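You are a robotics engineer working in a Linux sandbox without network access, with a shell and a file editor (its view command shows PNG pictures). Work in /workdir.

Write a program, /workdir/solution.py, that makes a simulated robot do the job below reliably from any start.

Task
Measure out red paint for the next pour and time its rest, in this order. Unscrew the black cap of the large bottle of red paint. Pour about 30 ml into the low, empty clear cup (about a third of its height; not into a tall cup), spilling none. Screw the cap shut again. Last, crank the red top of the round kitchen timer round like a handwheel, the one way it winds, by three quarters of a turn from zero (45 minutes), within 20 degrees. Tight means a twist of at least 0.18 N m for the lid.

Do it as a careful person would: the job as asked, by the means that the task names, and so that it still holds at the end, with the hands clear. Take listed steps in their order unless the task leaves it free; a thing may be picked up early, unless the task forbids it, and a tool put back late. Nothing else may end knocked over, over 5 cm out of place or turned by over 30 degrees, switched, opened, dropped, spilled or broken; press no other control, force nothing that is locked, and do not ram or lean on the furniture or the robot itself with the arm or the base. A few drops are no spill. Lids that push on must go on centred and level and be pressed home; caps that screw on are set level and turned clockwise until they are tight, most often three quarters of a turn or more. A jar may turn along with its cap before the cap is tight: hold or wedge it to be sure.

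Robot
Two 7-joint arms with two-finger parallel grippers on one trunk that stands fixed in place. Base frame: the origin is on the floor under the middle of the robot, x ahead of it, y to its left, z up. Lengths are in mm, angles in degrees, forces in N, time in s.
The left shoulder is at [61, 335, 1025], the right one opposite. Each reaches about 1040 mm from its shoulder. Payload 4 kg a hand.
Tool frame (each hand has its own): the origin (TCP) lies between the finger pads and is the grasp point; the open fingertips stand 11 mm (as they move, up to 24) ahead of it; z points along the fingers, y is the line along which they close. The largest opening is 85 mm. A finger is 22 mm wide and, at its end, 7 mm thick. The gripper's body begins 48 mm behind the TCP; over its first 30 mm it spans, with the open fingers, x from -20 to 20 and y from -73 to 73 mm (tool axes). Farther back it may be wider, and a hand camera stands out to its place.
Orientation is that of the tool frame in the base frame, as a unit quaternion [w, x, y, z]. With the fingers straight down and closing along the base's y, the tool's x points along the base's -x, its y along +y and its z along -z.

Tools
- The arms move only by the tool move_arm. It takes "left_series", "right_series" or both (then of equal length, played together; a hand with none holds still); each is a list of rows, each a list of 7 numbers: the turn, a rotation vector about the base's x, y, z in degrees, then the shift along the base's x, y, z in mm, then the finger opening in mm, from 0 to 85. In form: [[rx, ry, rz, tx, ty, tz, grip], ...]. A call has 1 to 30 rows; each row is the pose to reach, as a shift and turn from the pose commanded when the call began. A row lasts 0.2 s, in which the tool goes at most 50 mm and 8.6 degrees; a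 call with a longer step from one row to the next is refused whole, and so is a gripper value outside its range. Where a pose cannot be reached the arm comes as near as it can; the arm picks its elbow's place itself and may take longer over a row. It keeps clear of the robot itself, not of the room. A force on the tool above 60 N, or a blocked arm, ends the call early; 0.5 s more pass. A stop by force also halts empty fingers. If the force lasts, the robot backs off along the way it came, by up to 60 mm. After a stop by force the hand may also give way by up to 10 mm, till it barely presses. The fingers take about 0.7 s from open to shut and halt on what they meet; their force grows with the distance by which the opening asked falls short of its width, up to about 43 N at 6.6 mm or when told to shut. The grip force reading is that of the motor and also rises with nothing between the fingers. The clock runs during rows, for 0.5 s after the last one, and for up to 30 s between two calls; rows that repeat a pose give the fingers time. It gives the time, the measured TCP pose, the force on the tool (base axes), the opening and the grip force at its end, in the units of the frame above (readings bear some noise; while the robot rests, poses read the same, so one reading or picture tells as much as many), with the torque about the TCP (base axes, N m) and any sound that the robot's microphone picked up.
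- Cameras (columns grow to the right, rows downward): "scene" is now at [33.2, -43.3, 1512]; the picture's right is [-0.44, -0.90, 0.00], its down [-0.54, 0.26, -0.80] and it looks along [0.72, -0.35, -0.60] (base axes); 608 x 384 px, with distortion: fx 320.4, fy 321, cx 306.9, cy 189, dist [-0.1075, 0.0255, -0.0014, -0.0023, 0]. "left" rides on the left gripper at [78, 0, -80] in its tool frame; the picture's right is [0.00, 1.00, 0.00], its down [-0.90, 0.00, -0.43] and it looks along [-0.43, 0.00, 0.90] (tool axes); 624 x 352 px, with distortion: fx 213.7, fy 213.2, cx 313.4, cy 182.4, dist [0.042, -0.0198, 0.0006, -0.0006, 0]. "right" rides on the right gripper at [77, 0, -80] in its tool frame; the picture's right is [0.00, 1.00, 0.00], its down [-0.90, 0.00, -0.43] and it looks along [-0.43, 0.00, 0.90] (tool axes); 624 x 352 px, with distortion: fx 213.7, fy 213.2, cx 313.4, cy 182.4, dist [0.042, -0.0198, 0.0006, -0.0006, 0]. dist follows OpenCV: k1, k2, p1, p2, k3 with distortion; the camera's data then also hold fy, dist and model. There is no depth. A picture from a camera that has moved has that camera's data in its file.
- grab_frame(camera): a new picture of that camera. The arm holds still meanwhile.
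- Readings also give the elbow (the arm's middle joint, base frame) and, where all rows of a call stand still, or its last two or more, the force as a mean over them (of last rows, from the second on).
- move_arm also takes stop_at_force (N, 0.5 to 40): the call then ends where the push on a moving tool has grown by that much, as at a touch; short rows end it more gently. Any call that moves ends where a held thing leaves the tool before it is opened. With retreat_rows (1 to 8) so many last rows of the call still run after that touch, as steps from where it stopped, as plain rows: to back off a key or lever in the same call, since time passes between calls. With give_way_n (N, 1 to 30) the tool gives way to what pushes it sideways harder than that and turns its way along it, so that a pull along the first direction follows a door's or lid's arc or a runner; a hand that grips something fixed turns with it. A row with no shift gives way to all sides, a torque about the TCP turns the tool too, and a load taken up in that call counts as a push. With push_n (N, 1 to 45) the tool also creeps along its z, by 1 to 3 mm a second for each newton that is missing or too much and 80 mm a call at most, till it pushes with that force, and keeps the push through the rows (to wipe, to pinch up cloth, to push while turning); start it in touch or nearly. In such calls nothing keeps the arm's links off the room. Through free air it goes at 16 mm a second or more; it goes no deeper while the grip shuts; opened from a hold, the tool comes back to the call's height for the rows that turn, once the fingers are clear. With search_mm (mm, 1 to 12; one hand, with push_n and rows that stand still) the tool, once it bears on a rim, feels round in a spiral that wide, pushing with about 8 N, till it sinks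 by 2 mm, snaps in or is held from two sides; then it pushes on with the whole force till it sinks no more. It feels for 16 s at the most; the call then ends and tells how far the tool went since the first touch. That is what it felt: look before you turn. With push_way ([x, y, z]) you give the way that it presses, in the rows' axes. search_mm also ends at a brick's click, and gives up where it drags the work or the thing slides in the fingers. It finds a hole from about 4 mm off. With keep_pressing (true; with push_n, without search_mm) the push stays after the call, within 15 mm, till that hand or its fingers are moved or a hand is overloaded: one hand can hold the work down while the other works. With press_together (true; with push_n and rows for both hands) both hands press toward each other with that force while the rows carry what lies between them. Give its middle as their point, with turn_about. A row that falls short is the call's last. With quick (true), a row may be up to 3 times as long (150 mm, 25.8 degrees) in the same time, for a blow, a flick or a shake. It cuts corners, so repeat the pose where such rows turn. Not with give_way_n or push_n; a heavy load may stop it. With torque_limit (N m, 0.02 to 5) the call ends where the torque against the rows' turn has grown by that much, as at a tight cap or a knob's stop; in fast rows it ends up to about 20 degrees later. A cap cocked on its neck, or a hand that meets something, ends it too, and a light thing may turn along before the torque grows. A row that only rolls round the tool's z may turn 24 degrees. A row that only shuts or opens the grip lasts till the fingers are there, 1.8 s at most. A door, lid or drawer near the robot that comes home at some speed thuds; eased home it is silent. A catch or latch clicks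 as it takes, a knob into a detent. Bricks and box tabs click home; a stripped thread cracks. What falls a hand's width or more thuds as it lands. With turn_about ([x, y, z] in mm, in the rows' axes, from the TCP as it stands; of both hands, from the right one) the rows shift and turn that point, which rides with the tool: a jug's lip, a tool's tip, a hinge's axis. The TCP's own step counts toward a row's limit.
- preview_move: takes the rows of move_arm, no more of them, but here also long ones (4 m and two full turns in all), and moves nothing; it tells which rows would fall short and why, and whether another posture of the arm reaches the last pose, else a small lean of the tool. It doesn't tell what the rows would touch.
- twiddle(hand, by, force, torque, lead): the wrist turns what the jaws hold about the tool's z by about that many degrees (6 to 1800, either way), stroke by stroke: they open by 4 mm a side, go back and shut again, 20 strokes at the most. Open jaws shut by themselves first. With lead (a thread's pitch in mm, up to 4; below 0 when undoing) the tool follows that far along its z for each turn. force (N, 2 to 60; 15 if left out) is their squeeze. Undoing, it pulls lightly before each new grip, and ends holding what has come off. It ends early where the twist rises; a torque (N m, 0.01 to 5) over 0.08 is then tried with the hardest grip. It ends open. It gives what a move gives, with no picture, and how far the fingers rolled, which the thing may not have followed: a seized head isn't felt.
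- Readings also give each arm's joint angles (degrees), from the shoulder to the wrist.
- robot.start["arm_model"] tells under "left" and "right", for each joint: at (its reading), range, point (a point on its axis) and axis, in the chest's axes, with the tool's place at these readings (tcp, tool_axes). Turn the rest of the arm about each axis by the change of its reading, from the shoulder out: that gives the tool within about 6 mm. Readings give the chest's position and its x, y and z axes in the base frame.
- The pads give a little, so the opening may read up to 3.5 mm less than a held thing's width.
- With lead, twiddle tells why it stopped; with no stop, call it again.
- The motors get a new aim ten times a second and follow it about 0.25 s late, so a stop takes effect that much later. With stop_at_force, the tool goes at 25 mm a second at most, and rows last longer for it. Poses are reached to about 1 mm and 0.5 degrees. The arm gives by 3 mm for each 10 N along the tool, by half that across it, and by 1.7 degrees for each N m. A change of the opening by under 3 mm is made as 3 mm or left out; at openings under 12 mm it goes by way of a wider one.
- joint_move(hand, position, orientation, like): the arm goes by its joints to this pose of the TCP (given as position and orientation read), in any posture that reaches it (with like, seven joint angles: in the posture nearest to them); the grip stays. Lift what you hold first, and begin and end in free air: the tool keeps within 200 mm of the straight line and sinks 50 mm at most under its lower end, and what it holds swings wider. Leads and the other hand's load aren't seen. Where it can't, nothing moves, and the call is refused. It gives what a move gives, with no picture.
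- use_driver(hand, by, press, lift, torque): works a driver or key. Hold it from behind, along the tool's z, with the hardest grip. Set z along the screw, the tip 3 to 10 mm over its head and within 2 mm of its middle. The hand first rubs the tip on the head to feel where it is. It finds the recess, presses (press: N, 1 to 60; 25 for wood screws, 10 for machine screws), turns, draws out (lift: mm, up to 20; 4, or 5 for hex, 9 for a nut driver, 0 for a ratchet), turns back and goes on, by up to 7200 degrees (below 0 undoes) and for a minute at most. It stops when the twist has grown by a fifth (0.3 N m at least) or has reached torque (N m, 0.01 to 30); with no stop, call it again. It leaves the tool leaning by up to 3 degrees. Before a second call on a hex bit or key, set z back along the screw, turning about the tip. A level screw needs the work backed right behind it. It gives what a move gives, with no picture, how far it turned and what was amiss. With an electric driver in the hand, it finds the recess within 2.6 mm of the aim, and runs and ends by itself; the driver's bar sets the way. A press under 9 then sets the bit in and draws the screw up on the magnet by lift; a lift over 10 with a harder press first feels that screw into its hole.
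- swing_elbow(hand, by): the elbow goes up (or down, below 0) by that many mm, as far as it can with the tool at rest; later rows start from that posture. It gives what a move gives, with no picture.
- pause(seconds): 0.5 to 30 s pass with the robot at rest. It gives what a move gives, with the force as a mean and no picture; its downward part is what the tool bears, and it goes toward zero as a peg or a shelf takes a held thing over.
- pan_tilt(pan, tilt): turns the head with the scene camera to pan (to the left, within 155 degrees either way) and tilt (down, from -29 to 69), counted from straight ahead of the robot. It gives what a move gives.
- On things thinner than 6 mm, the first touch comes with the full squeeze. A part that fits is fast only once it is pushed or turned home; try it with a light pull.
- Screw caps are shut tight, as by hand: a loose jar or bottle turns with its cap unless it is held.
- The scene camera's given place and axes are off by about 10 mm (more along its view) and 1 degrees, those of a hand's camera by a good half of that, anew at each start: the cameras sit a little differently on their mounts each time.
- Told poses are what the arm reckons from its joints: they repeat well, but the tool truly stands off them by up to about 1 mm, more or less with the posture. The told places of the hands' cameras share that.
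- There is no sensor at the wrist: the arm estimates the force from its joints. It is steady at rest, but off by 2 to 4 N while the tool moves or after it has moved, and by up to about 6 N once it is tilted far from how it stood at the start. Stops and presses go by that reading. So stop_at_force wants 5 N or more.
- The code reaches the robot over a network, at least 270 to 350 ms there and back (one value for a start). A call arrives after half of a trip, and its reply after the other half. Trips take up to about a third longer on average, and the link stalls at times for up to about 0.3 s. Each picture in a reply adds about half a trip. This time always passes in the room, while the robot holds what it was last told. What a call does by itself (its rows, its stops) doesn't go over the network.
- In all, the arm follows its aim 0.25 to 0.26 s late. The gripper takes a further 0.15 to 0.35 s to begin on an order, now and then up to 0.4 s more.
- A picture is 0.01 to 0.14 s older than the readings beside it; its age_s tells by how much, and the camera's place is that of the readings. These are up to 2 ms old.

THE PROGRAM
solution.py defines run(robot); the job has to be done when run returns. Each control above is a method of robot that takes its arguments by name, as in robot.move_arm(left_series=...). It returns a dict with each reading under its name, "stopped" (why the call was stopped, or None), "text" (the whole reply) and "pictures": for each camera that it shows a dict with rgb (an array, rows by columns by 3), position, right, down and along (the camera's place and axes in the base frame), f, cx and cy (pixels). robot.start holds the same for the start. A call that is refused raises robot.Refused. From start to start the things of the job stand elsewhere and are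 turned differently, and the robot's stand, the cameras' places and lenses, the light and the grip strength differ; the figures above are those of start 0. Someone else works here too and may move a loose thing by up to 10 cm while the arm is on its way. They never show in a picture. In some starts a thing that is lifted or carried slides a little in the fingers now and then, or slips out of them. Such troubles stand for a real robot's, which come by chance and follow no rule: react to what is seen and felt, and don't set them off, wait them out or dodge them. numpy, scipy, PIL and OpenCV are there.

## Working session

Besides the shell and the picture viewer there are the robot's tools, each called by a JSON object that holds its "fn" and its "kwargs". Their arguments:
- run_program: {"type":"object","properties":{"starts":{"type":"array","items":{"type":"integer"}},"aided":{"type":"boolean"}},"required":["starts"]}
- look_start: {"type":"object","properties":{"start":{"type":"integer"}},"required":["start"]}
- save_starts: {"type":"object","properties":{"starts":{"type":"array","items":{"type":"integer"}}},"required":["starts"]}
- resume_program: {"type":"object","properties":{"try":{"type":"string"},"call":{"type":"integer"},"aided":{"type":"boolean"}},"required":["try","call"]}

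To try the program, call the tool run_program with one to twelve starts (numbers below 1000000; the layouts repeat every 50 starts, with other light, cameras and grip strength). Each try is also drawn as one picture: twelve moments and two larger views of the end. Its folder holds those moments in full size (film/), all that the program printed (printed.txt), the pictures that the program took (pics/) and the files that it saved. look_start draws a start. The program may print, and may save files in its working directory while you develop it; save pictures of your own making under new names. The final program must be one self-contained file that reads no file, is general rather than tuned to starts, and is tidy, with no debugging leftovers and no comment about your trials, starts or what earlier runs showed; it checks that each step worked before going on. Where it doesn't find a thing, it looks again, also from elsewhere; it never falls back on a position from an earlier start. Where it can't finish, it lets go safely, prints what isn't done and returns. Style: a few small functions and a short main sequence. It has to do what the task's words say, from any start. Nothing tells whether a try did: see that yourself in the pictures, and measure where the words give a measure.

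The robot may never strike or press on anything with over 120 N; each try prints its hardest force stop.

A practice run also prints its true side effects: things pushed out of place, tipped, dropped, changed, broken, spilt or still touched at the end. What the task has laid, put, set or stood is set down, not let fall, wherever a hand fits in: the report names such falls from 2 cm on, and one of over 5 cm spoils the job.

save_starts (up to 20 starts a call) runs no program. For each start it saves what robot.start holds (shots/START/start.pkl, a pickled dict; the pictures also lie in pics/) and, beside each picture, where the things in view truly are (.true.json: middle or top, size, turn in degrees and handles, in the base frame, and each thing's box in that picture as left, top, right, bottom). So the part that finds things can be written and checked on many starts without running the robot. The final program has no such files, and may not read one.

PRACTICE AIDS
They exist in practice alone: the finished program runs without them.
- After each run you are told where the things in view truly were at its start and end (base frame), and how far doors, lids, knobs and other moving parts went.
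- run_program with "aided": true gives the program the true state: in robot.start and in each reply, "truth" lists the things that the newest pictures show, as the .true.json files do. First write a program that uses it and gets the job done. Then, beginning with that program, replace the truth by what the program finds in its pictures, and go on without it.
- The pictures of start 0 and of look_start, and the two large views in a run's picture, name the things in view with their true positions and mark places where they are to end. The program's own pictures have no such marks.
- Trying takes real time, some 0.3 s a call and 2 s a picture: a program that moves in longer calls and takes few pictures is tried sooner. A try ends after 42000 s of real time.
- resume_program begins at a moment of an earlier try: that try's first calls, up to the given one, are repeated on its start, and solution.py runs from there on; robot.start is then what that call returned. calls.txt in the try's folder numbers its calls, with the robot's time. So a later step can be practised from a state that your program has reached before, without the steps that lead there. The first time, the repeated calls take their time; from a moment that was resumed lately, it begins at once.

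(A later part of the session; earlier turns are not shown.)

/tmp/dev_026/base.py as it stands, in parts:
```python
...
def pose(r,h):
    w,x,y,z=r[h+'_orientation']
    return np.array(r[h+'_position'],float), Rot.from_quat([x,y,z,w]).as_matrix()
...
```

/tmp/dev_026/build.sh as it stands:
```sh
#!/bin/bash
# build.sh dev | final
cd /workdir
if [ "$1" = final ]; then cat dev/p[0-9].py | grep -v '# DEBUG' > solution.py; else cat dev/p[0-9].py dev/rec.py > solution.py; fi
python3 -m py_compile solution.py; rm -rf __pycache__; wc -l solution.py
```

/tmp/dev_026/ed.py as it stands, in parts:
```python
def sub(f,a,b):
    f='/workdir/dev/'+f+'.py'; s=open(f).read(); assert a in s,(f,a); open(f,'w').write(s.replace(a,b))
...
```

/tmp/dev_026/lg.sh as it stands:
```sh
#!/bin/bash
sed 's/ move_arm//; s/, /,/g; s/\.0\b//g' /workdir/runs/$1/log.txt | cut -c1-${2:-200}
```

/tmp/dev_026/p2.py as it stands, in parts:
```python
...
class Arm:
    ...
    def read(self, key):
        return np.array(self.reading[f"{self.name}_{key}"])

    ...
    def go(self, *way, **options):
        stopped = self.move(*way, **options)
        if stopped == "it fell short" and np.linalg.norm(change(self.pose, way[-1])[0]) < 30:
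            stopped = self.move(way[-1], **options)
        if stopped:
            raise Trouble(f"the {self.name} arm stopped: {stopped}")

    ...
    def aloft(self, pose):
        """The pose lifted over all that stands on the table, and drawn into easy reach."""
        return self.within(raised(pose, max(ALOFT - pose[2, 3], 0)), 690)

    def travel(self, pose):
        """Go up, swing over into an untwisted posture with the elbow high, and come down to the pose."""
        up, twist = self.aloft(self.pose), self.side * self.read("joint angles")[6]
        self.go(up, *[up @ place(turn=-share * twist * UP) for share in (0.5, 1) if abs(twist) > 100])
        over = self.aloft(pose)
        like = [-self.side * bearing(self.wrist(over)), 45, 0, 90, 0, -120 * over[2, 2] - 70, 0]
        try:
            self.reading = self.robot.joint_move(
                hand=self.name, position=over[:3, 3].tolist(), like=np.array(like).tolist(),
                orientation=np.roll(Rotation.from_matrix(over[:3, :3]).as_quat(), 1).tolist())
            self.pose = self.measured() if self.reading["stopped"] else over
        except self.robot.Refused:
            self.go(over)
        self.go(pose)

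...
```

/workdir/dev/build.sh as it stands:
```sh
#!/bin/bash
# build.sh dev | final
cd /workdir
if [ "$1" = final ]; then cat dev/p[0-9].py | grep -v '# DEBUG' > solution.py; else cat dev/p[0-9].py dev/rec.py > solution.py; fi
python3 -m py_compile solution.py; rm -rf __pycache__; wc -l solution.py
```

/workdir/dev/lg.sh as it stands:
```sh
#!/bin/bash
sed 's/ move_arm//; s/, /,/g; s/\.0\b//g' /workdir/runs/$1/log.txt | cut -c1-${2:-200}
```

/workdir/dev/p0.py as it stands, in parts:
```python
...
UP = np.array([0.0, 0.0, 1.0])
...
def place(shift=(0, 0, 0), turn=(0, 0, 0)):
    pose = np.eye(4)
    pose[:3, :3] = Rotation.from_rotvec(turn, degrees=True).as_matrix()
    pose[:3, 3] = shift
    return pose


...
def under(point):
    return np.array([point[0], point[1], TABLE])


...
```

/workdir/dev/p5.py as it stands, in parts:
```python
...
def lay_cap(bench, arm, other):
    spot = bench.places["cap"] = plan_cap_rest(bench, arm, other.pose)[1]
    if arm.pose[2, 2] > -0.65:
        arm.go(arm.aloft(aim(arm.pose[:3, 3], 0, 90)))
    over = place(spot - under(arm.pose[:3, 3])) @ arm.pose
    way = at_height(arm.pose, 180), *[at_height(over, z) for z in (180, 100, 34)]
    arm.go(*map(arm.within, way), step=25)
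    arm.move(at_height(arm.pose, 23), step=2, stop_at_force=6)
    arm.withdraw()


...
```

```bash
cd /workdir; python3 - <<'E'
import sys; sys.path.insert(0,'dev')
from ed import *
sub('dev/p2.py','''    def travel(self, pose):
        """Go up, swing over into an untwisted posture with the elbow high, and come down to the pose."""
        up, twist = self.aloft(self.pose), self.side * self.read("joint angles")[6]
        self.go(up, *[up @ place(turn=-share * twist * UP) for share in (0.5, 1) if abs(twist) > 100])
''','''    def twist(self):
        return self.side * self.read("joint angles")[6]

    def travel(self, pose):
        """Go up, swing over into an untwisted posture with the elbow high, and come down to the pose."""
        up = self.aloft(self.pose)
        self.go(up, *[up @ place(turn=-share * self.twist() * UP) for share in (0.5, 1) if abs(self.twist()) > 100])
''')
sub('dev/p5.py','''    over = place(spot - under(arm.pose[:3, 3])) @ arm.pose
''','''    over = place(spot - under(arm.pose[:3, 3])) @ arm.pose @ place(turn=-0.3 * arm.twist() * UP)
''')
E
cat dev/ed.py; dev/build.sh dev; for d in runs/038*; do echo $(basename $d) $(dev/lg.sh $(basename $d) 300 | grep -E "lay_cap (left|right)|unscrew (left|right)" | tail -3 | sed -E 's/.*(left|right) p=(\[[^]]*\]).*J=(\[[^]]*\]).*/\1 \2 \3/'); done
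```

```text
def sub(f,a,b):
    f='/workdir/dev/'+f+'.py'; s=open(f).read(); assert a in s,(f,a); open(f,'w').write(s.replace(a,b))
def cut(f,a,b,new):
    f='/workdir/dev/'+f+'.py'; s=open(f).read(); i=s.index(a); j=s.index(b,i) if b else len(s); open(f,'w').write(s[:i]+new+s[j:])
1106 solution.py
038_start17 right [713.9,-260.6,960.1] [2,55,-16,35,13,90,156] right [728.6,-440.6,813.7] [-15,64,-16,43,15,74,169] right [728.3,-440.3,803.5] [-15,65,-16,44,16,73,169]
038_start19 right [686.9,-220.7,961.2] [2,52,-23,44,18,86,162] right [694.5,-40.3,814.1] [20,69,-20,34,19,79,149] right [694.5,-39.8,805.1] [20,69,-20,34,19,78,149]
038_start26 right [672.4,-141.3,961.2] [10,53,-24,42,19,87,162] right [659,-419.4,813.9] [-29,61,-47,67,44,69,170] right [658.5,-419.4,804.4] [-29,62,-47,67,44,68,170]
038_start28 right [693.3,-242.3,961.1] [1,52,-21,43,16,87,154] right [626.3,-379.7,814] [-16,50,-21,77,19,56,160] right [627,-380,804.7] [-16,51,-21,77,19,55,160]
038_start51 right [688.9,-242.3,960.7] [0,52,-23,44,18,87,163] right [676.5,-460.4,813.7] [-28,62,-39,59,36,70,170] right [676,-460.4,806.3] [-28,62,-39,60,37,69,170]
038_start52 left [703.5,260,961.2] [18,55,41,41,-32,92,-156] left [737.4,420.4,814.2] [4,67,39,42,-36,79,-142] left [737.1,420.6,804.9] [4,67,39,43,-36,78,-141]
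038_start54 right [700.1,-241,934.6] [13,53,17,44,-13,84,6] right [699.7,-241.1,960.8] [2,53,-19,40,15,88,154] right [731.8,-419.7,813.1] [-14,65,-19,43,18,74,169]
038_start56 right [748.5,-339.7,841] [-14,84,-102,36,96,102,165] left [701,100.5,814.5] [7,71,-49,41,46,81,53] left [700.8,100.3,803.2] [7,71,-48,42,46,80,53]
038_start57 left [708.6,259.3,961.4] [18,55,40,39,-32,92,-157] left [730.3,440.2,813.2] [2,66,37,44,-35,77,-139] left [730.2,440.2,804.8] [2,66,37,45,-35,76,-139]
038_start59 right [696.3,-241.1,960.4] [1,52,-20,42,16,87,153] right [723.6,-380,813.4] [-11,62,-20,48,18,71,164] right [723.7,-380,805.1] [-11,63,-20,49,18,70,164]
038_start68 left [673.8,293,961.3] [22,51,48,54,-35,87,-160] left [701.4,480,814.5] [2,64,44,53,-40,75,-143] left [700.8,480.2,804.3] [2,65,44,53,-40,74,-143]
038_start70 right [705.3,-260.2,960.8] [1,54,-18,38,14,89,154] right [693.2,-60.3,814.1] [18,66,-16,38,16,77,137] right [693,-59.8,805.1] [18,67,-16,39,16,76,137]Traceback (most recent call last):
  File "<stdin>", line 3, in <module>
  File "/workdir/dev/ed.py", line 2, in sub
    f='/workdir/dev/'+f+'.py'; s=open(f).read(); assert a in s,(f,a); open(f,'w').write(s.replace(a,b))
                                 ~~~~^^^
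FileNotFoundError: [Errno 2] No such file or directory: '/workdir/dev/dev/p2.py.py'
```

```bash
cd /workdir; python3 - <<'E'
import sys; sys.path.insert(0,'dev')
from ed import *
sub('p2','''    def travel(self, pose):
        """Go up, swing over into an untwisted posture with the elbow high, and come down to the pose."""
        up, twist = self.aloft(self.pose), self.side * self.read("joint angles")[6]
        self.go(up, *[up @ place(turn=-share * twist * UP) for share in (0.5, 1) if abs(twist) > 100])
''','''    def twist(self):
        """How far the wrist is rolled about the tool's z."""
        return self.side * self.read("joint angles")[6]

    def travel(self, pose):
        """Go up, swing over into an untwisted posture with the elbow high, and come down to the pose."""
        up, twist = self.aloft(self.pose), self.twist()
        self.go(up, *[up @ place(turn=-share * twist * UP) for share in (0.5, 1) if abs(twist) > 100])
''')
sub('p5','''    over = place(spot - under(arm.pose[:3, 3])) @ arm.pose
''','''    over = place(spot, 0.3 * arm.twist() * UP) @ place(-under(arm.pose[:3, 3])) @ arm.pose
''')
E
dev/build.sh dev
```

```text
1110 solution.py
```

{"fn": "run_program", "kwargs": {"starts": [106,50,53,55,58,60,61,62,63,64,65,66], "aided": true}}

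```text
start 106: the program ran to its end; ended at 470 s after 217 calls; force stops 0; side effects: none; picture: runs/039_start106/film.png
truly, at the start (base frame, mm): large paint bottle middle [809.0, 35.0, 854.0], turned -171.0 degrees; clean paint cup middle [800.0, -67.0, 802.0], turned -53.0 degrees; dial middle [665.0, -268.0, 828.0], turned to 0.0 degrees (shut 0.0, open 355.0); kitchen timer middle [665.0, -268.0, 797.0], turned -134.0 degrees
truly, at the end (base frame, mm): large paint bottle middle [808.0, 37.0, 854.0], turned -176.0 degrees; clean paint cup middle [800.0, -67.0, 802.0], turned -53.0 degrees; dial middle [664.0, -269.0, 828.0], turned to 270.6 degrees (shut 0.0, open 355.0); kitchen timer middle [664.0, -269.0, 797.0], turned -135.0 degrees
truly, parts that move: dial turns from 0 (shut) to 355 (open) degrees: 0 at the start, 0 to 273.2 on the way, 270.6 at the end
The cup holds about 26 ml.

start 50: the program ran to its end; ended at 467 s after 213 calls; force stops 0; side effects: none; picture: runs/039_start50/film.png
truly, at the start (base frame, mm): large paint bottle middle [870.0, 73.0, 854.0], turned -131.0 degrees; clean paint cup middle [684.0, -329.0, 802.0], turned -29.0 degrees; dial middle [700.0, -502.0, 828.0], turned to 0.0 degrees (shut 0.0, open 355.0)
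truly, at the end (base frame, mm): large paint bottle middle [870.0, 73.0, 854.0], turned -124.0 degrees; clean paint cup middle [684.0, -329.0, 802.0], turned -29.0 degrees; dial middle [700.0, -503.0, 828.0], turned to 269.0 degrees (shut 0.0, open 355.0); kitchen timer middle [700.0, -503.0, 797.0], turned 20.0 degrees
truly, parts that move: dial turns from 0 (shut) to 355 (open) degrees: 0 at the start, 0 to 271 on the way, 269 at the end
The cup holds about 33 ml.

start 53: the program ran to its end; ended at 451 s after 215 calls; force stops 0; side effects: none; picture: runs/039_start53/film.png
truly, at the start (base frame, mm): large paint bottle middle [833.0, -159.0, 854.0], turned 3.0 degrees; clean paint cup middle [747.0, -153.0, 802.0], turned 98.0 degrees; dial middle [780.0, -439.0, 828.0], turned to 0.0 degrees (shut 0.0, open 355.0); kitchen timer middle [780.0, -439.0, 797.0], turned -12.0 degrees
truly, at the end (base frame, mm): large paint bottle middle [833.0, -159.0, 854.0], turned 12.0 degrees; clean paint cup middle [747.0, -153.0, 802.0], turned 98.0 degrees; dial middle [781.0, -440.0, 828.0], turned to 275.8 degrees (shut 0.0, open 355.0); kitchen timer middle [781.0, -440.0, 797.0], turned -12.0 degrees; lid middle [833.0, -159.0, 921.0], turned 48.0 degrees
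truly, parts that move: dial turns from 0 (shut) to 355 (open) degrees: 0 at the start, 0 to 277.7 on the way, 275.8 at the end
The cup holds about 27 ml.

start 55: the program ran to its end; ended at 481 s after 215 calls; force stops 0; side effects: none; picture: runs/039_start55/film.png
truly, at the start (base frame, mm): large paint bottle middle [904.0, 416.0, 854.0], turned -49.0 degrees; clean paint cup middle [918.0, -35.0, 802.0], turned 51.0 degrees; dial middle [802.0, -258.0, 828.0], turned to 0.0 degrees (shut 0.0, open 355.0)
truly, at the end (base frame, mm): large paint bottle middle [905.0, 416.0, 854.0], turned -47.0 degrees; clean paint cup middle [918.0, -35.0, 802.0], turned 51.0 degrees; dial middle [804.0, -258.0, 828.0], turned to 268.4 degrees (shut 0.0, open 355.0); kitchen timer middle [804.0, -258.0, 797.0], turned -98.0 degrees; lid middle [905.0, 416.0, 921.0], turned -18.0 degrees
truly, parts that move: dial turns from 0 (shut) to 355 (open) degrees: 0 at the start, 0 to 270.2 on the way, 268.4 at the end
The cup holds about 32 ml.

start 58: the program ran to its end; ended at 507 s after 229 calls; force stops 0; side effects: none; picture: runs/039_start58/film.png
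truly, at the start (base frame, mm): large paint bottle middle [743.0, 2.0, 854.0], turned 102.0 degrees; clean paint cup middle [908.0, -303.0, 802.0], turned 75.0 degrees; dial middle [785.0, -389.0, 828.0], turned to 0.0 degrees (shut 0.0, open 355.0); lid middle [743.0, 2.0, 921.0], turned 102.0 degrees; kitchen timer middle [785.0, -389.0, 797.0], turned 151.0 degrees
truly, at the end (base frame, mm): large paint bottle middle [743.0, 2.0, 854.0], turned 101.0 degrees; clean paint cup middle [908.0, -303.0, 802.0], turned 75.0 degrees; dial middle [785.0, -389.0, 828.0], turned to 271.9 degrees (shut 0.0, open 355.0); kitchen timer middle [785.0, -389.0, 797.0], turned 150.0 degrees
truly, parts that move: dial turns from 0 (shut) to 355 (open) degrees: 0 at the start, 0 to 273.7 on the way, 271.9 at the end; kitchen scale tare button slides from 0 (shut) to 2 (open) mm: -0 at the start, -0 to -0 on the way, -0 at the end
The cup holds about 31 ml.

start 60: the program ran to its end; ended at 508 s after 238 calls; force stops 0; side effects: none; picture: runs/039_start60/film.png
truly, at the start (base frame, mm): large paint bottle middle [773.0, 333.0, 854.0], turned 110.0 degrees; clean paint cup middle [635.0, -138.0, 802.0], turned 47.0 degrees; dial middle [810.0, -117.0, 828.0], turned to 0.0 degrees (shut 0.0, open 355.0)
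truly, at the end (base frame, mm): large paint bottle middle [772.0, 334.0, 854.0], turned 130.0 degrees; clean paint cup middle [635.0, -138.0, 802.0], turned 47.0 degrees; dial middle [811.0, -118.0, 828.0], turned to 271.4 degrees (shut 0.0, open 355.0); lid middle [772.0, 334.0, 921.0], turned 175.0 degrees
truly, parts that move: dial turns from 0 (shut) to 355 (open) degrees: 0 at the start, 0 to 273.7 on the way, 271.4 at the end; kitchen scale tare button slides from 0 (shut) to 2 (open) mm: -0 at the start, -0 to -0 on the way, -0 at the end
The cup holds about 29 ml.

start 61: the program ran to its end; ended at 514 s after 241 calls; force stops 0; side effects: none; picture: runs/039_start61/film.png
truly, at the start (base frame, mm): large paint bottle middle [793.0, 133.0, 854.0], turned -14.0 degrees; clean paint cup middle [882.0, -133.0, 802.0], turned 108.0 degrees; dial middle [809.0, 50.0, 828.0], turned to 0.0 degrees (shut 0.0, open 355.0)
truly, at the end (base frame, mm): large paint bottle middle [794.0, 132.0, 854.0], turned -13.0 degrees; clean paint cup middle [882.0, -133.0, 802.0], turned 108.0 degrees; dial middle [816.0, 54.0, 828.0], turned to 264.7 degrees (shut 0.0, open 355.0); lid middle [794.0, 132.0, 921.0], turned 24.0 degrees
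truly, parts that move: dial turns from 0 (shut) to 355 (open) degrees: 0 at the start, 0 to 266.3 on the way, 264.7 at the end
The cup holds about 31 ml.

start 62: the program ran to its end; ended at 460 s after 219 calls; force stops 0; side effects: none; picture: runs/039_start62/film.png
truly, at the start (base frame, mm): large paint bottle middle [630.0, 83.0, 854.0], turned 38.0 degrees; clean paint cup middle [813.0, -9.0, 802.0], turned 152.0 degrees; dial middle [824.0, -157.0, 828.0], turned to 0.0 degrees (shut 0.0, open 355.0); lid middle [630.0, 83.0, 921.0], turned 38.0 degrees
truly, at the end (base frame, mm): large paint bottle middle [631.0, 83.0, 854.0], turned 34.0 degrees; clean paint cup middle [813.0, -9.0, 802.0], turned 152.0 degrees; dial middle [828.0, -157.0, 828.0], turned to 269.2 degrees (shut 0.0, open 355.0); lid middle [631.0, 83.0, 921.0], turned 74.0 degrees
truly, parts that move: dial turns from 0 (shut) to 355 (open) degrees: 0 at the start, 0 to 271 on the way, 269.2 at the end
The cup holds about 27 ml.

start 63: the program ran to its end; ended at 532 s after 232 calls; force stops 0; side effects: none; picture: runs/039_start63/film.png
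truly, at the start (base frame, mm): large paint bottle middle [708.0, 282.0, 854.0], turned -24.0 degrees; clean paint cup middle [772.0, 103.0, 802.0], turned 6.0 degrees; dial middle [862.0, -23.0, 828.0], turned to 0.0 degrees (shut 0.0, open 355.0); lid middle [708.0, 282.0, 921.0], turned -24.0 degrees
truly, at the end (base frame, mm): large paint bottle middle [710.0, 284.0, 854.0], turned -32.0 degrees; clean paint cup middle [772.0, 103.0, 802.0], turned 6.0 degrees; dial middle [863.0, -26.0, 828.0], turned to 269.0 degrees (shut 0.0, open 355.0); lid middle [710.0, 284.0, 921.0], turned -18.0 degrees; lid middle [909.0, 478.0, 850.0], turned -70.0 degrees; lid middle [909.0, 544.0, 850.0], turned -110.0 degrees; small paint bottle middle [909.0, 478.0, 820.0], turned -70.0 degrees
truly, parts that move: dial turns from 0 (shut) to 355 (open) degrees: 0 at the start, 0 to 270.8 on the way, 269 at the end
The cup holds about 31 ml.
Trying to screw the cap shut: the left hand lost what it held.

start 64: the program ran to its end; ended at 725 s after 325 calls; force stops 0; side effects: none; picture: runs/039_start64/film.png
truly, at the start (base frame, mm): large paint bottle middle [728.0, 216.0, 854.0], turned -20.0 degrees; clean paint cup middle [867.0, 35.0, 802.0], turned -62.0 degrees; dial middle [675.0, -106.0, 828.0], turned to 0.0 degrees (shut 0.0, open 355.0); lid middle [728.0, 216.0, 921.0], turned -20.0 degrees; kitchen timer middle [675.0, -106.0, 797.0], turned 75.0 degrees
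truly, at the end (base frame, mm): large paint bottle middle [729.0, 216.0, 854.0], turned -15.0 degrees; clean paint cup middle [867.0, 35.0, 802.0], turned -62.0 degrees; dial middle [673.0, -101.0, 828.0], turned to 272.4 degrees (shut 0.0, open 355.0); lid middle [729.0, 216.0, 921.0], turned 66.0 degrees; kitchen timer middle [673.0, -101.0, 797.0], turned 80.0 degrees
truly, parts that move: dial turns from 0 (shut) to 355 (open) degrees: 0 at the start, 0 to 275.4 on the way, 272.4 at the end
Trying to unscrew the cap: the bottle has slid in the fingers.
Trying to unscrew the cap: the right hand lost what it held.
The cup holds about 27 ml.
Trying to screw the cap shut: the cap lay upside down.

start 65: the program ran to its end; ended at 572 s after 271 calls; force stops 0; side effects: none; picture: runs/039_start65/film.png
truly, at the start (base frame, mm): large paint bottle middle [633.0, 154.0, 854.0], turned -47.0 degrees; clean paint cup middle [770.0, -163.0, 802.0], turned 24.0 degrees; dial middle [713.0, -407.0, 828.0], turned to 0.0 degrees (shut 0.0, open 355.0); lid middle [633.0, 154.0, 921.0], turned -47.0 degrees
truly, at the end (base frame, mm): large paint bottle middle [634.0, 158.0, 854.0], turned -36.0 degrees; clean paint cup middle [770.0, -163.0, 802.0], turned 24.0 degrees; dial middle [713.0, -407.0, 828.0], turned to 273.4 degrees (shut 0.0, open 355.0); kitchen timer middle [713.0, -407.0, 797.0], turned -4.0 degrees; lid middle [634.0, 158.0, 921.0], turned -20.0 degrees
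truly, parts that move: dial turns from 0 (shut) to 355 (open) degrees: 0 at the start, 0 to 275.2 on the way, 273.4 at the end
Trying to unscrew the cap: the left hand lost what it held.
The cup holds about 27 ml.
Trying to put the bottle back: the bottle has slid in the fingers.

start 66: the program ran to its end; ended at 486 s after 213 calls; force stops 0; side effects: none; picture: runs/039_start66/film.png
truly, at the start (base frame, mm): large paint bottle middle [697.0, 322.0, 854.0], turned -49.0 degrees; clean paint cup middle [746.0, 145.0, 802.0], turned -4.0 degrees; dial middle [884.0, -232.0, 828.0], turned to 0.0 degrees (shut 0.0, open 355.0); lid middle [697.0, 322.0, 921.0], turned -49.0 degrees
truly, at the end (base frame, mm): large paint bottle middle [698.0, 322.0, 854.0], turned 13.0 degrees; clean paint cup middle [746.0, 145.0, 802.0], turned -4.0 degrees; dial middle [884.0, -235.0, 828.0], turned to 276.4 degrees (shut 0.0, open 355.0); lid middle [698.0, 322.0, 921.0], turned 48.0 degrees
truly, parts that move: dial turns from 0 (shut) to 355 (open) degrees: 0 at the start, 0 to 278.2 on the way, 276.4 at the end
The cup holds about 31 ml.
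```

```bash
cd /workdir; python3 dev/sum.py runs/039* | grep -v "^ locate" | cut -c1-260
```

```text
== runs/039_start106
 survey [[(ti 1.0) (cu 0.95) (bo 0.95)]]
 cap ['[740. -400.] [742.6 -400.] [0.98,0.42,0.42,0.29,0.21,0.28,0.53]'] ['[70. 87.] 162.0']
 slid 0.89:-0.7 0.86:-0.8 0.92:-0.3 0.97:-0.6 0.91:0.3 0.92:0.3 0.93:-0.1 0.9:0.7 0.9:0.3 0.72:-0.3 0.71:-1.2 0.93:0.8 0.89:0.4 0.94:0.3 0.97:1.5 0.93:0.5 0.91:0.1 0.91:-0.5 0.89:-0.2 0.86:0. 0.92:0.4
 dose 85:11.8 85:12.6 85:13.0 85:13.0 85.5:16.9 85.5:17.3 85.5:18.2 85.5:19.0 85.5:18.6 86.0:21.7 86.0:22.2 86.0:23.5 86.0:23.5 86.5:26.8 | [26.3] seat ['-1.0'] gap ['[0.1 -0.1 0.]']
  #43 ttle>unscrew><genexpr>>twiddle  rolled: -340.0 / strokes: 3 / st: it has come off 
  #138 close_bottle>seat_cap  st in row 10 (right hand): the force on the tool changed by as much as was asked; the commanded pose now lies
  #141 close_bottle><genexpr>>twiddle  rolled: 260.0 / strokes: 4 / st: torque asked for
  #171 wind_timer>crank  stops so far: 1 / st in row 30 (left hand): the arm was blocked (hand on something outside); the commanded po
  #180 wind_timer>crank  stops so far: 2 / st in row 30 (left hand): the arm was blocked (hand on something outside); the commanded po
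  #189 wind_timer>crank  stops so far: 3 / st in row 30 (left hand): the arm was blocked (hand on something outside); the commanded po
  #198 wind_timer>crank  stops so far: 4 / st in row 30 (left hand): the arm was blocked (hand on something outside); the commanded po
 wound 0.4 64.8 129.5 193.3 259.3 271.8
== runs/039_start50
 survey [[(bo 0.98) (cu 0.93) (ti 1.0)]]
 cap ['[692.5 -20.] [689.7 -19.8] [0.99,0.44,0.37,0.4,0.31,0.22,0.35]'] ['[81. 96.] 170.0']
 slid 0.93:-0.8 0.94:-0.5 0.93:-0.4 0.93:0.8 0.96:-0.2 0.95:-0.1 0.94:-0.2 0.94:0. 0.93:0.1 0.9:-0.7 0.9:-0.2 0.92:-0.6 0.92:-0.7 0.94:-0.6 0.95:-0.4 0.94:-0.1 0.94:0.1 0.93:-0.7 0.94:-0.4 0.9:0.5 0.89:-0.1
 dose 88:1.0 88:14.3 88:20.4 88:23.1 88:25.8 88:26.8 | [33.0] seat ['-0.3'] gap ['[0.2 0. 0.]']
  #43 ttle>unscrew><genexpr>>twiddle  rolled: -340.0 / strokes: 3 / st: it has come off 
  #133 close_bottle>seat_cap  st in row 10 (right hand): the force on the tool changed by as much as was asked; the commanded pose now lies
  #136 close_bottle><genexpr>>twiddle  rolled: 270.0 / strokes: 4 / st: torque asked for
  REFUSED joint_move it found no way there; nothing moved
  #167 wind_timer>crank  st in row 5 (right hand): the held thing left the tool; the commanded pose is now the measured one
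 wound 0.0 67.9 133.2 198.6 261.2 270.3
== runs/039_start53
 survey [[(bo 0.87) (ti 1.0) (cu 0.83)]]
 cap ['[682.5 -522.5] [680.6 -520.5] [0.98,0.42,0.31,0.33,0.27,0.41,0.45]'] ['[84. 102.] 149.0']
 slid 0.8:-0.1 0.8:0.2 0.75:0.2 0.77:1.5 0.78:0.1 0.8:0.1 0.76:0. 0.75:-0.7 0.74:-0.5 0.75:-0.6 0.75:-0.8 0.7:-0.9 0.73*4:-0.8 0.71:-0.8 0.79:0.4 0.78:-0.5 0.76:-0.4 0.72:-0.8 0.76:-0.2 0.76:-0.9 0.83:0.8
 dose 85:11.0 85:13.9 85:13.9 85.5:16.4 85.5:16.4 86.0:19.0 86.0:19.0 86.5:22.2 86.5:24.0 86.5:24.4 86.5:25.8 86.5:26.8 | [27.2] seat ['-5.0'] gap ['[0.4 0.1 0.1]']
  #43 ttle>unscrew><genexpr>>twiddle  rolled: -340.0 / strokes: 3 / st: it has come off 
  #139 close_bottle><genexpr>>twiddle  rolled: 260.0 / strokes: 4 / st: torque asked for
 wound 0.0 67.5 133.7 199.9 263.7 274.5
== runs/039_start55
 survey [[(ti 1.0) (cu 1.0) (bo 0.95)]]
 cap ['[760. -402.5] [757.7 -399.4] [0.98,0.33,0.29,0.28,0.21,0.39,0.37]'] ['[77. 90.] 133.0']
 slid 0.85:-0.3 0.89:-1.1 0.91:-0.7 0.91:0.6 0.91:-0.9 0.9:-0.9 0.93:-0.9 0.88:-0.6 0.89:-0.1 0.81:0. 0.8:-0.3 0.87:-0.6 0.87:-0.7 0.92:-0.6 0.86:-0. 0.87:-0.5 0.91:-0.5 0.92:-0.2 0.89:-0.8 0.91:-1.2 0.87:-0.6
 dose 88:6.1 88:15.1 88:19.0 88:22.2 88:24.0 88:26.3 | [32.5] seat ['14.9', '0.2'] gap ['[0.3 0.1 0.2]']
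  #44 ttle>unscrew><genexpr>>twiddle  rolled: -330.0 / strokes: 3 / st: it has come off 
  #134 close_bottle>seat_cap  st in row 6 (right hand): the force on the tool changed by as much as was asked; the commanded pose now lies 
  #135 close_bottle>seat_cap  the right tool went since the first touch: [0.3,-3.6,-14.5] / st in row 2 (right hand): it sank and bears aga
  #138 close_bottle><genexpr>>twiddle  rolled: 250.0 / strokes: 4 / st: torque asked for
  #180 wind_timer>crank  st in row 2 (right hand): the held thing left the tool; the commanded pose is now the measured one
  #189 wind_timer>crank  st in row 2 (right hand): the held thing left the tool; the commanded pose is now the measured one
 wound 0.8 65.8 129.2 195.0 260.6 273.5
== runs/039_start58
 survey [[(bo 0.94) (ti 0.94) (cu 0.64)] [(bo 0.97) (ti 0.97) (cu 0.66)]]
 cap ['[747.5 400.] [745.9 399.5] [0.99,0.37,0.4,0.3,0.21,0.28,0.45]'] ['[117. 128.] 171.0']
 slid 0.77:-0.2 0.73:0.2 0.84:0.2 0.85:2.2 0.81:0.8 0.81:0.8 0.83:0.4 0.72:-4.2 0.74:-4. 0.64:-5.1 0.63*12:-4.5 0.66:-3.9 0.71:-4.5 0.69*2:-14.7 0.85:-12.6 0.79:-0.1 0.8:0. 0.83:0.3 0.8:-0.1 0.79:0.3 0.78:0.4
 dose 87:7.7 87:15.6 87:18.6 87:21.3 87:21.3 87.5:24.9 87.5:26.3 | [31.0] seat ['10.0', '-4.4'] gap ['[0.1 0. 0.1]']
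  #57 ttle>unscrew><genexpr>>twiddle  rolled: -350.0 / strokes: 3 / st: it has come off 
  #149 close_bottle>seat_cap  st in row 8 (left hand): the force on the tool changed by as much as was asked; the commanded pose now lies o
  #150 close_bottle>seat_cap  the left tool went since the first touch: [-1.5,-2.4,-14.4] / st in row 2 (left hand): it sank and bears agai
  #153 close_bottle><genexpr>>twiddle  rolled: 250.0 / strokes: 4 / st: torque asked for
  #185 wind_timer>crank  st in row 2 (right hand): the held thing left the tool; the commanded pose is now the measured one
 wound 0.0 61.5 127.6 196.0 263.2 273.3
== runs/039_start60
 survey [[(ti 0.94) (cu 1.0) (bo 0.99)]]
 cap ['[712.5 -460.] [712.3 -459.3] [0.99,0.45,0.36,0.27,0.3,0.36,0.45]'] ['[73. 86.] 153.0']
 slid 0.74:-0. 0.8:-0.2 0.8:-0.1 0.79:1.7 0.79:0.3 0.78:0.3 0.8:-0.2 0.81:-0. 0.8:-0.2 0.75:0.2 0.79:0.1 0.73:-0. 0.74:-1.6 0.75:-0.5 0.79:1. 0.78:0. 0.78:0. 0.8:-0.5 0.79:-0.2 0.78:-0.8 0.79:-0.5
 dose 85:10.1 85:12.6 85:13.9 85:14.3 85:15.6 85:15.6 85.5:16.4 85.5:17.7 85.5:18.2 85.5:19.0 85.5:18.6 86.0:21.7 86.0:22.2 86.0:22.2 86.5:24.9 86.5:25.4 86.5:26.3 | [28.6] seat ['-0.5'] gap ['[0.2 -0.1 -0.1]']
  #43 ttle>unscrew><genexpr>>twiddle  rolled: -350.0 / strokes: 3 / st: it has come off 
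  #141 close_bottle>seat_cap  st in row 10 (right hand): the force on the tool changed by as much as was asked; the commanded pose now lies
  #144 close_bottle><genexpr>>twiddle  rolled: 260.0 / strokes: 4 / st: torque asked for
  #174 wind_timer>crank  stops so far: 1 / st in row 30 (left hand): the arm was blocked; the commanded pose is now the measured one
  #183 wind_timer>crank  stops so far: 2 / st in row 30 (left hand): the arm was blocked (hand on something outside); the commanded po
  #192 wind_timer>crank  stops so far: 3 / st in row 30 (left hand): the arm was blocked (hand on something outside); the commanded po
  #201 wind_timer>crank  stops so far: 4 / st in row 30 (left hand): the arm was blocked (hand on something outside); the commanded po
  #210 wind_timer>crank  stops so far: 5 / st in row 30 (left hand): the arm was blocked (hand on something outside); the commanded po
 wound 0.9 62.1 123.5 179.4 239.4 267.1 267.6 270.6
== runs/039_start61
 survey [[(bo 0.93) (cu 1.0) (ti 1.0)]]
 cap ['[715. -440.] [715.6 -440.1] [0.99,0.43,0.33,0.35,0.28,0.38,0.45]'] ['[91. 105.] 164.0']
 slid 0.9:-1.3 0.91:-1.5 0.91:-1.5 0.92:-0.5 0.91:-0.5 0.92:-0.5 0.91:-0.7 0.91:-1.2 0.9:-0.8 0.64*12:-2.5 0.65*4:-2.3 0.78:-0.7 0.9:-0.3 0.88:-0.2 0.92:0.8 0.9:-0.4 0.9:-0.2 0.89:0.3 0.9:0.4 0.87:0.1 0.75:0.5
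 dose 84:7.3 84:7.3 84.5:13.0 84.5:13.5 84.5:13.9 84.5:13.9 85.0:16.0 85.0:16.0 85.5:18.2 85.5:18.6 85.5:19.0 85.5:20.8 85.5:21.3 85.5:21.7 85.5:21.7 86.0:23.5 86.0:24.0 86.0:23.5 86.5:27.2 | [30.6] seat ['13.8', '0.0'] gap ['[-0.2 -0.3 -0.3]']
  #43 ttle>unscrew><genexpr>>twiddle  rolled: -340.0 / strokes: 3 / st: it has come off 
  #143 close_bottle>seat_cap  st in row 6 (right hand): the force on the tool changed by as much as was asked; the commanded pose now lies 
  #147 close_bottle><genexpr>>twiddle  rolled: 260.0 / strokes: 4 / st: torque asked for
  #177 wind_timer>crank  stops so far: 1 / st in row 30 (right hand): the arm was blocked (hand on something outside); the commanded p
  #186 wind_timer>crank  stops so far: 2 / st in row 30 (right hand): the arm was blocked (hand on something outside); the commanded p
 wound 0.0 41.3 85.7 125.2 166.4 210.0 249.5 271.1
== runs/039_start62
 survey [[(cu 0.93) (ti 1.0) (bo 0.98)]]
 cap ['[730. -442.5] [728.8 -440.6] [0.99,0.38,0.39,0.29,0.31,0.4,0.43]'] ['[98. 114.] 176.0']
 slid 0.78:-0.8 0.77:-0.6 0.78:-1.3 0.78:-1.3 0.78:-0.7 0.76:-0.7 0.75:-1.3 0.73:-1.6 0.74:-0.8 0.67*3:-0.4 0.66*3:-1.1 0.75:-1.2 0.73:-1.1 0.77:-1.4 0.77:-1.1 0.74:-0.7 0.75:-0.8 0.76:-1.3 0.75:-1.7 0.74:-0.7 0.76:0.6
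 dose 85:10.5 85:12.2 85:13.9 85:14.3 85:15.1 85:14.7 85.5:16.9 85.5:16.9 86.0:19.0 86.0:20.8 86.0:21.3 86.0:21.3 86.5:23.1 86.5:23.5 86.5:25.8 86.5:26.8 | [26.8] seat ['-0.2'] gap ['[0.2 0.1 0.2]']
  #43 ttle>unscrew><genexpr>>twiddle  rolled: -340.0 / strokes: 3 / st: it has come off 
  #140 close_bottle>seat_cap  st in row 10 (right hand): the force on the tool changed by as much as was asked; the commanded pose now lies
  #143 close_bottle><genexpr>>twiddle  rolled: 260.0 / strokes: 4 / st: torque asked for
  #191 wind_timer>crank  stops so far: 1 / st in row 30 (right hand): the arm was blocked (hand on something outside); the commanded p
 wound 1.1 60.3 125.6 189.7 253.8 272.5
== runs/039_start63
 survey [[(bo 0.95) (ti 0.99) (cu 1.0)] [(ti 0.97) (cu 0.87) (bo 1.0) (ca 0.98)]]
 cap ['[707.5 460.] [708.9 459.2] [0.99,0.43,0.44,0.34,0.31,0.3,0.4]', '[650. 447.5] [653.1 448.8] [0.99,0.44,0.47,0.36,0.31,0.29,0.4]'] ['[69. 78.] 146.0', '[83. 87.] 155.0']
 slid 0.91:-1.2 0.84:-1.3 0.87:-1.7 0.89:-1.8 0.91:-2. 0.79:-2.1 0.79:-2.1 0.91:-1.8 0.94:-4. 0.85:-6.2 0.95*4:-7.6 0.9:-1.9 0.87:-1.9 0.87:-1.9 0.88:-1.9
 dose 88:7.3 88:14.7 88:19.9 88:24.0 88:27.2 | [31.0] seat ['-1.9'] gap ['[0. 0. 0.]']
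  #32 ttle>unscrew><genexpr>>twiddle  rolled: -350.0 / strokes: 3 / st: it has come off 
  #120 close_bottle>seat_cap  st in row 5 (left hand): the held thing left the tool; the commanded pose is now the measured one
  TROUBLE screw the cap shut the left hand lost what it held
  #159 close_bottle>seat_cap  st in row 10 (left hand): the force on the tool changed by as much as was asked; the commanded pose now lies 
  #162 close_bottle><genexpr>>twiddle  rolled: 250.0 / strokes: 4 / st: torque asked for
  #186 wind_timer>crank  stops so far: 1 / st in row 30 (right hand): the arm was blocked (hand on something outside); the commanded p
  #195 wind_timer>crank  stops so far: 2 / st in row 30 (right hand): the arm was blocked (hand on something outside); the commanded p
  #204 wind_timer>crank  stops so far: 3 / st in row 30 (right hand): the arm was blocked (hand on something outside); the commanded p
  #213 wind_timer>crank  stops so far: 4 / st in row 30 (right hand): the arm was blocked (hand on something outside); the commanded p
 wound 0.0 65.4 131.9 198.8 261.6 276.3
== runs/039_start64
 survey [[(cu 0.95) (bo 0.92) (ti 0.98)] [(cu 0.98) (bo 0.83) (ti 0.98)] [(ca 0.99) (cu 0.99) (bo 0.99) (ti 1.0)] [(ca 1.0) (cu 0.87) (bo 1.0) (ti 0.99)]]
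 cap ['[722.5 -342.5] [724. -341.5] [0.99,0.45,0.4,0.42,0.33,0.25,0.31]', '[715. 97.5] [714.3 98.7] [0.99,0.31,0.3,0.26,0.26,0.21,0.32]'] ['[6. 8.] 148.0', '[28. 37.] 170.0']
 slid 0.53*12:-27.3 0.9:-1.1 0.93:-0.7 0.93:-0.1 0.87:1.7 0.91:0.5 0.93:0.2 0.93:-0.9 0.93:-0.8 0.88:0.9 0.93:-0.5 0.93:-1.2 0.89:0.1 0.89:-0.1 0.89:-0.3 0.9:-0.2 0.82:-5.5 0.7*8:-12.2 0.79:-11.5 0.88*4:-10.7 0.93:-0.1 0.92:-0.3 0.92:-0.5 0.82:-17.8 0.82:-17.6
 dose 85:11.4 85:13.9 85:13.9 85.5:16.4 85.5:16.4 86.0:18.2 86.0:19.0 86.0:19.0 86.5:21.7 86.5:22.6 86.5:24.4 86.5:24.4 87.0:26.3 | [27.2] seat ['0.0'] gap ['[0.3 0. 0.2]']
  TROUBLE unscrew the cap the bottle has slid in the fingers
  #69 ttle>unscrew><genexpr>>twiddle  rolled: -340.0 / strokes: 3 / st: it has come off 
  #71 open_bottle>lay_cap  heard: thud / st in row 12 (right hand): the held thing left the tool; the commanded pose is now the measured
  TROUBLE unscrew the cap the right hand lost what it held
  TROUBLE screw the cap shut the cap lay upside down
  #246 close_bottle>seat_cap  st in row 10 (right hand): the force on the tool changed by as much as was asked; the commanded pose now lies
  #249 close_bottle><genexpr>>twiddle  rolled: 270.0 / strokes: 4 / st: torque asked for
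  #279 wind_timer>crank  stops so far: 1 / st in row 30 (left hand): the arm was blocked (hand on something outside); the commanded po
  #288 wind_timer>crank  stops so far: 2 / st in row 30 (left hand): the arm was blocked (hand on something outside); the commanded po
  #297 wind_timer>crank  stops so far: 3 / st in row 30 (left hand): the arm was blocked (hand on something outside); the commanded po
  #306 wind_timer>crank  stops so far: 4 / st in row 30 (left hand): the arm was blocked (hand on something outside); the commanded po
 wound 0.0 69.8 135.9 202.4 267.0 275.0
== runs/039_start65
 survey [[(bo 0.92) (cu 0.94) (ti 1.0)] [(bo 0.91) (ti 1.0) (ca 1.0) (cu 1.0)] [(bo 0.93) (cu 0.95) (ti 1.0)]]
 cap ['[720. 402.5] [721.1 402.6] [0.99,0.41,0.42,0.34,0.23,0.26,0.41]'] ['[73. 87.] 144.0']
 slid 0.89:-0.7 0.91:-0.2 0.9:-1.1 0.94:1.3 0.91:0.1 0.86:-0.3 0.89:-0.9 0.88:-0.9 0.9:-0.7 0.68:-4.6 0.65*2:-4.5 0.85:-2.2 0.81:-2.4 0.84:-9.6 0.89*4:-8. 0.88:-0.1 0.91:0.1 0.84*2:-20.6 0.86:-21.4 0.84:-21.4 0.91:2.2
 dose 84:5.7 84:9.3 84:11.0 84:12.2 84:14.3 84:13.5 84.5:14.7 84.5:15.1 84.5:16.4 84.5:16.9 84.5:16.9 85.0:16.9 85.5:19.0 85.5:19.5 85.5:19.0 86.0:22.2 86.0:22.2 86.5:24.4 86.5:24.9 86.5:26.8 | [27.2] seat ['13.6', '-1.2'] gap ['[0.2 0.1 0.]']
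  #43 ttle>unscrew><genexpr>>twiddle  rolled: -360.0 / strokes: 3 / st: it has come off 
  #45 open_bottle>lay_cap  st in row 15 (left hand): the held thing left the tool; the commanded pose is now the measured one
  TROUBLE unscrew the cap the left hand lost what it held
  #167 close_bottle>seat_cap  st in row 7 (left hand): the force on the tool changed by as much as was asked; the commanded pose now lies o
  #168 close_bottle>seat_cap  the left tool went since the first touch: [-1.7,1.7,-14.6] / st in row 2 (left hand): it sank and bears again
  #171 close_bottle><genexpr>>twiddle  rolled: 260.0 / strokes: 4 / st: torque asked for
  TROUBLE put the bottle back the bottle has slid in the fingers
  #244 wind_timer>crank  st in row 5 (right hand): the held thing left the tool; the commanded pose is now the measured one
 wound 0.0 67.5 133.5 194.7 260.2 274.8
== runs/039_start66
 survey [[(ti 1.0) (bo 0.99) (cu 0.93)]]
 cap ['[740. -420.] [740.5 -419.9] [0.99,0.36,0.36,0.3,0.31,0.35,0.45]'] ['[81. 97.] 148.0']
 slid 0.92:-1.9 0.89:-1. 0.95:-0.5 0.97:-1.2 0.94:-0.9 0.95:-0.9 0.94:-1.1 0.88:-1.2 0.9:-1.1 0.81:-1. 0.83:-0.6 0.87:-1. 0.86:-0.9 0.93:-0.8 0.95:-1.5 0.95:-1. 0.92:-1. 0.93:-0.5 0.84:-1.2 0.91:-0.6 0.91:-0.7
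 dose 88:1.0 88:11.4 88:18.2 88:22.2 88:24.4 88:27.2 | [30.6] seat ['15.3', '1.0'] gap ['[0.2 0. -0.1]']
  #43 ttle>unscrew><genexpr>>twiddle  rolled: -340.0 / strokes: 3 / st: it has come off 
  #133 close_bottle>seat_cap  st in row 6 (right hand): the force on the tool changed by as much as was asked; the commanded pose now lies 
  #134 close_bottle>seat_cap  the right tool went since the first touch: [-2.0,-0.1,-14.4] / st in row 2 (right hand): it sank and bears ag
  #137 close_bottle><genexpr>>twiddle  rolled: 260.0 / strokes: 4 / st: torque asked for
  #167 wind_timer>crank  stops so far: 1 / st in row 30 (right hand): the arm was blocked (hand on something outside); the commanded p
  #176 wind_timer>crank  stops so far: 2 / st in row 30 (right hand): the arm was blocked (hand on something outside); the commanded p
  #185 wind_timer>crank  stops so far: 3 / st in row 30 (right hand): the arm was blocked (hand on something outside); the commanded p
  #194 wind_timer>crank  stops so far: 4 / st in row 30 (right hand): the arm was blocked (hand on something outside); the commanded p
 wound 0.0 65.2 128.5 193.1 258.5 274.3
```

```bash
cd /workdir; dev/lg.sh 039_start66 200 | grep -B1 "truth.*large" | grep -v "^--" | cut -c1-150 | head -70
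```

```text
#1 t=2  left p=[480.3,399.7,1080] F=[-0.8,2.2,-0.5] T=[-0.32,-0.15,0.04] gap=85.2 J=[121,-42,86,83,42,98,150] 
#1   truth large p [697,322,854] y-49 t0 ; clean p [746,145,802] y-4 t0 ; dial [884,-232,828] y t 0; lid [697,322,921] y-49 t0 
#25 t=69.8 open_bottle>present>hold_bottle>close_on_bottle>take left p=[697,324.1,852] F=[-1.6,3.7,-1.7] T=[-0.31,-0.02,-0.61] gap=49.2 J=[-57,84,-52,
#25   truth large p [697,323,854] y-48 t0 ; lid [697,323,921] y-48 t0 
#26 t=72.7 open_bottle>present>carry left p=[696.8,323.6,900.4] F=[0.1,2.8,-3.6] T=[-0.36,-0.1,-0.58] gap=49.2 J=[-57,77,-55,112,54,-36,29] 
#26   truth large p [697,323,902] y-48 t0 ; lid [697,323,969] y-48 t0 
#28 t=76.9 open_bottle>present>carry left p=[880.2,179.6,899.6] F=[-0.8,2.4,-3.1] T=[-0.36,0,-0.48] gap=49.2 J=[-30,85,-62,77,55,-20,20] 
#28   truth large p [880,179,902] y-52 t0 ; lid [880,179,969] y-52 t0 
#30 t=83.3 open_bottle>present>carry left p=[714.9,-259.8,899.5] F=[0.2,3.2,-2.6] T=[-0.38,0,-0.43] gap=49.2 J=[19,78,-48,76,2,-46,46] 
#30   truth large p [714,-261,902] y-60 t0 ; lid [714,-261,969] y-60 t0 
#31   truth large p [714,-261,902] y-59 t0 ; lid [714,-261,969] y-59 t0 
#32 t=87.3 open_bottle>present>set_down left p=[715.2,-260.3,851.7] F=[-0.9,3,-2.7] T=[-0.38,0.03,-0.42] gap=49.2 J=[20,83,-47,73,7,-47,44] 
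#32   truth large p [714,-262,854] y-59 t0 ; lid [714,-262,921] y-59 t0 
#42 t=105.8 open_bottle>unscrew>take right p=[715.4,-260.5,934] F=[-0.6,-2.7,-0.8] T=[0,-0.26,0.18] gap=36 J=[11,55,17,39,-14,87,6] 
#42   truth large p [714,-261,854] y-59 t0 ; lid [714,-261,921] y-59 t0 
#43 t=132.2 open_bottle>unscrew><genexpr>>twiddle twiddle right p=[714.2,-262.3,942.4] F=[0,0.8,-1] T=[-0.08,0.04,0] gap=36 J=[1,56,-17,38,14,88,156] 
#43   truth large p [714,-262,854] y-59 t0 ; lid [715,-262,929] y-79 t0 
#53 t=158.6 pour>carry left p=[715.3,-260.2,900.2] F=[-0.5,1.7,-4.1] T=[-0.31,-0.26,-0.25] gap=49.2 J=[20,78,-47,75,2,-46,45] 
#53   truth large p [714,-262,902] y-59 t0 
#55 t=165 pour>carry left p=[880.3,200.3,899.4] F=[0.9,2.1,-2.3] T=[-0.13,0.06,-0.6] gap=49.2 J=[-22,74,-45,86,21,-42,32] 
#55   truth large p [880,199,902] y-37 t0 
#56   truth large p [880,198,901] y-37 t0 
#57 t=167.8 pour>carry left p=[783.3,241.8,899.8] F=[1.1,2.4,-2.6] T=[-0.29,0.15,-0.72] gap=49.2 J=[-28,70,-44,108,16,-60,37] 
#57   truth large p [783,240,902] y-32 t0 
#63 t=180.5 pour left p=[778.2,223,883.9] F=[-0.1,3.2,-2.8] T=[-0.17,0.05,-0.77] gap=49.2 J=[-10,63,-19,109,14,-70,78] 
#63   truth large p [778,220,885] y-29 t64 
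in_hand neck 1 0.81 mid [777.7 222.4 884.8] cap [756.8 166.2 914.7] lean [-17.8 -48.1] slid [-1.  -0.5 -0.2]
#65   truth large p [778,220,885] y-29 t63 
#69 t=185 pour>dose left p=[778.3,222.4,882.8] F=[-0.2,2.4,-2.7] T=[-0.2,0.05,-0.74] gap=49.2 J=[-9,63,-18,108,14,-70,80] 
#69   truth large p [778,219,884] y-29 t66 
#70   truth large p [778,219,884] y-29 t65 
#71 t=186.6 pour>dose left p=[778.4,221.3,881.9] F=[-0.2,3.1,-1.5] T=[-0.17,0.24,-0.8] gap=49.2 J=[-8,63,-18,108,14,-70,81] 
#71   truth large p [778,218,883] y-29 t67 
#72   truth large p [778,219,883] y-29 t67 
#73 t=188.2 pour>dose left p=[778.5,221.7,880.7] F=[-0.7,2.7,-1.5] T=[-0.25,0.16,-0.67] gap=49.2 J=[-8,63,-17,108,14,-70,82] 
#73   truth large p [778,219,882] y-28 t69 
#74   truth large p [778,217,882] y-28 t69 
#75 t=189.9 pour>dose left p=[777.4,220,879.8] F=[0,3.2,-2.1] T=[-0.27,0.01,-0.68] gap=49.2 J=[-7,63,-16,109,13,-71,84] 
#75   truth large p [777,217,881] y-28 t71 
#76   truth large p [777,217,882] y-28 t71 
#77 t=191.5 pour>dose left p=[777.7,218.8,879.3] F=[-0.7,3.8,-2.5] T=[-0.27,0.07,-0.64] gap=49.2 J=[-6,63,-15,108,13,-70,85] 
#77   truth large p [777,216,880] y-27 t73 
#78   truth large p [777,216,881] y-27 t73 
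#79 t=193.1 pour>dose left p=[777.9,218.2,878.2] F=[-1.3,3.8,-2.4] T=[-0.36,-0.02,-0.74] gap=49.2 J=[-6,63,-14,108,13,-71,86] 
#79   truth large p [777,215,879] y-27 t75 
#81 t=194.8 pour>dose left p=[777.6,216.9,878.3] F=[-0.9,3.3,-2.7] T=[-0.15,-0.01,-0.79] gap=49.2 J=[-5,63,-14,108,13,-71,88] 
#81   truth large p [777,214,879] y-26 t77 
#83 t=196.4 pour>dose left p=[777.9,217.7,877.2] F=[-0.6,2.7,-2.4] T=[-0.2,0.04,-0.68] gap=49.2 J=[-5,63,-13,108,13,-72,89] 
#83   truth large p [777,215,878] y-26 t79 
#84   truth large p [777,215,879] y-26 t79 
#85 t=198 pour>dose left p=[777.9,217.4,877.4] F=[-0.5,2.7,-1.5] T=[-0.2,0.12,-0.7] gap=49.2 J=[-4,63,-12,108,12,-71,90] 
#85   truth large p [777,214,878] y-25 t80 
#86   truth large p [777,215,878] y-25 t80 
#87 t=199.6 pour>dose left p=[776.9,217.7,877.6] F=[0.1,3.4,-2.4] T=[-0.18,0.03,-0.93] gap=49.2 J=[-4,63,-12,109,13,-72,90] 
#87   truth large p [776,215,879] y-25 t81 
#89 t=201.3 pour>dose left p=[777,217.6,877.6] F=[0.5,3.3,-2.7] T=[-0.24,0.07,-0.95] gap=49.2 J=[-4,63,-12,109,13,-72,91] 
#89   truth large p [776,215,879] y-25 t82 
#90   truth large p [776,215,878] y-25 t82 
#91 t=202.9 pour>dose left p=[777,216.9,877.2] F=[0.4,3,-1.9] T=[-0.1,0.19,-0.83] gap=49.2 J=[-4,63,-12,109,12,-72,92] 
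#91   truth large p [776,214,878] y-24 t83 
#92   truth large p [776,214,879] y-24 t83 
#93 t=204.5 pour>dose left p=[777.1,216.7,878.1] F=[0.3,3.1,-2.5] T=[-0.13,0.17,-0.88] gap=49.2 J=[-3,63,-11,109,12,-72,93] 
#93   truth large p [776,214,879] y-24 t84 
#95 t=206.2 pour>dose left p=[777.2,217.5,878] F=[0.5,2.3,-2.3] T=[-0.12,0.22,-0.72] gap=49.2 J=[-4,62,-11,109,13,-72,93] 
#95   truth large p [777,215,879] y-24 t85 
#96   truth large p [777,214,879] y-24 t85 
#97 t=207.8 pour>dose left p=[777.2,217.2,878.5] F=[0.6,2.4,-1.9] T=[-0.09,0.15,-0.79] gap=49.2 J=[-3,62,-10,109,12,-72,94] 
#97   truth large p [777,214,879] y-24 t86 
#99 t=209.4 pour>dose left p=[777.3,217.1,877.6] F=[0.6,2.2,-1.7] T=[-0.1,0.23,-0.68] gap=49.2 J=[-3,62,-10,109,12,-72,95] 
#99   truth large p [777,214,878] y-23 t87 
```

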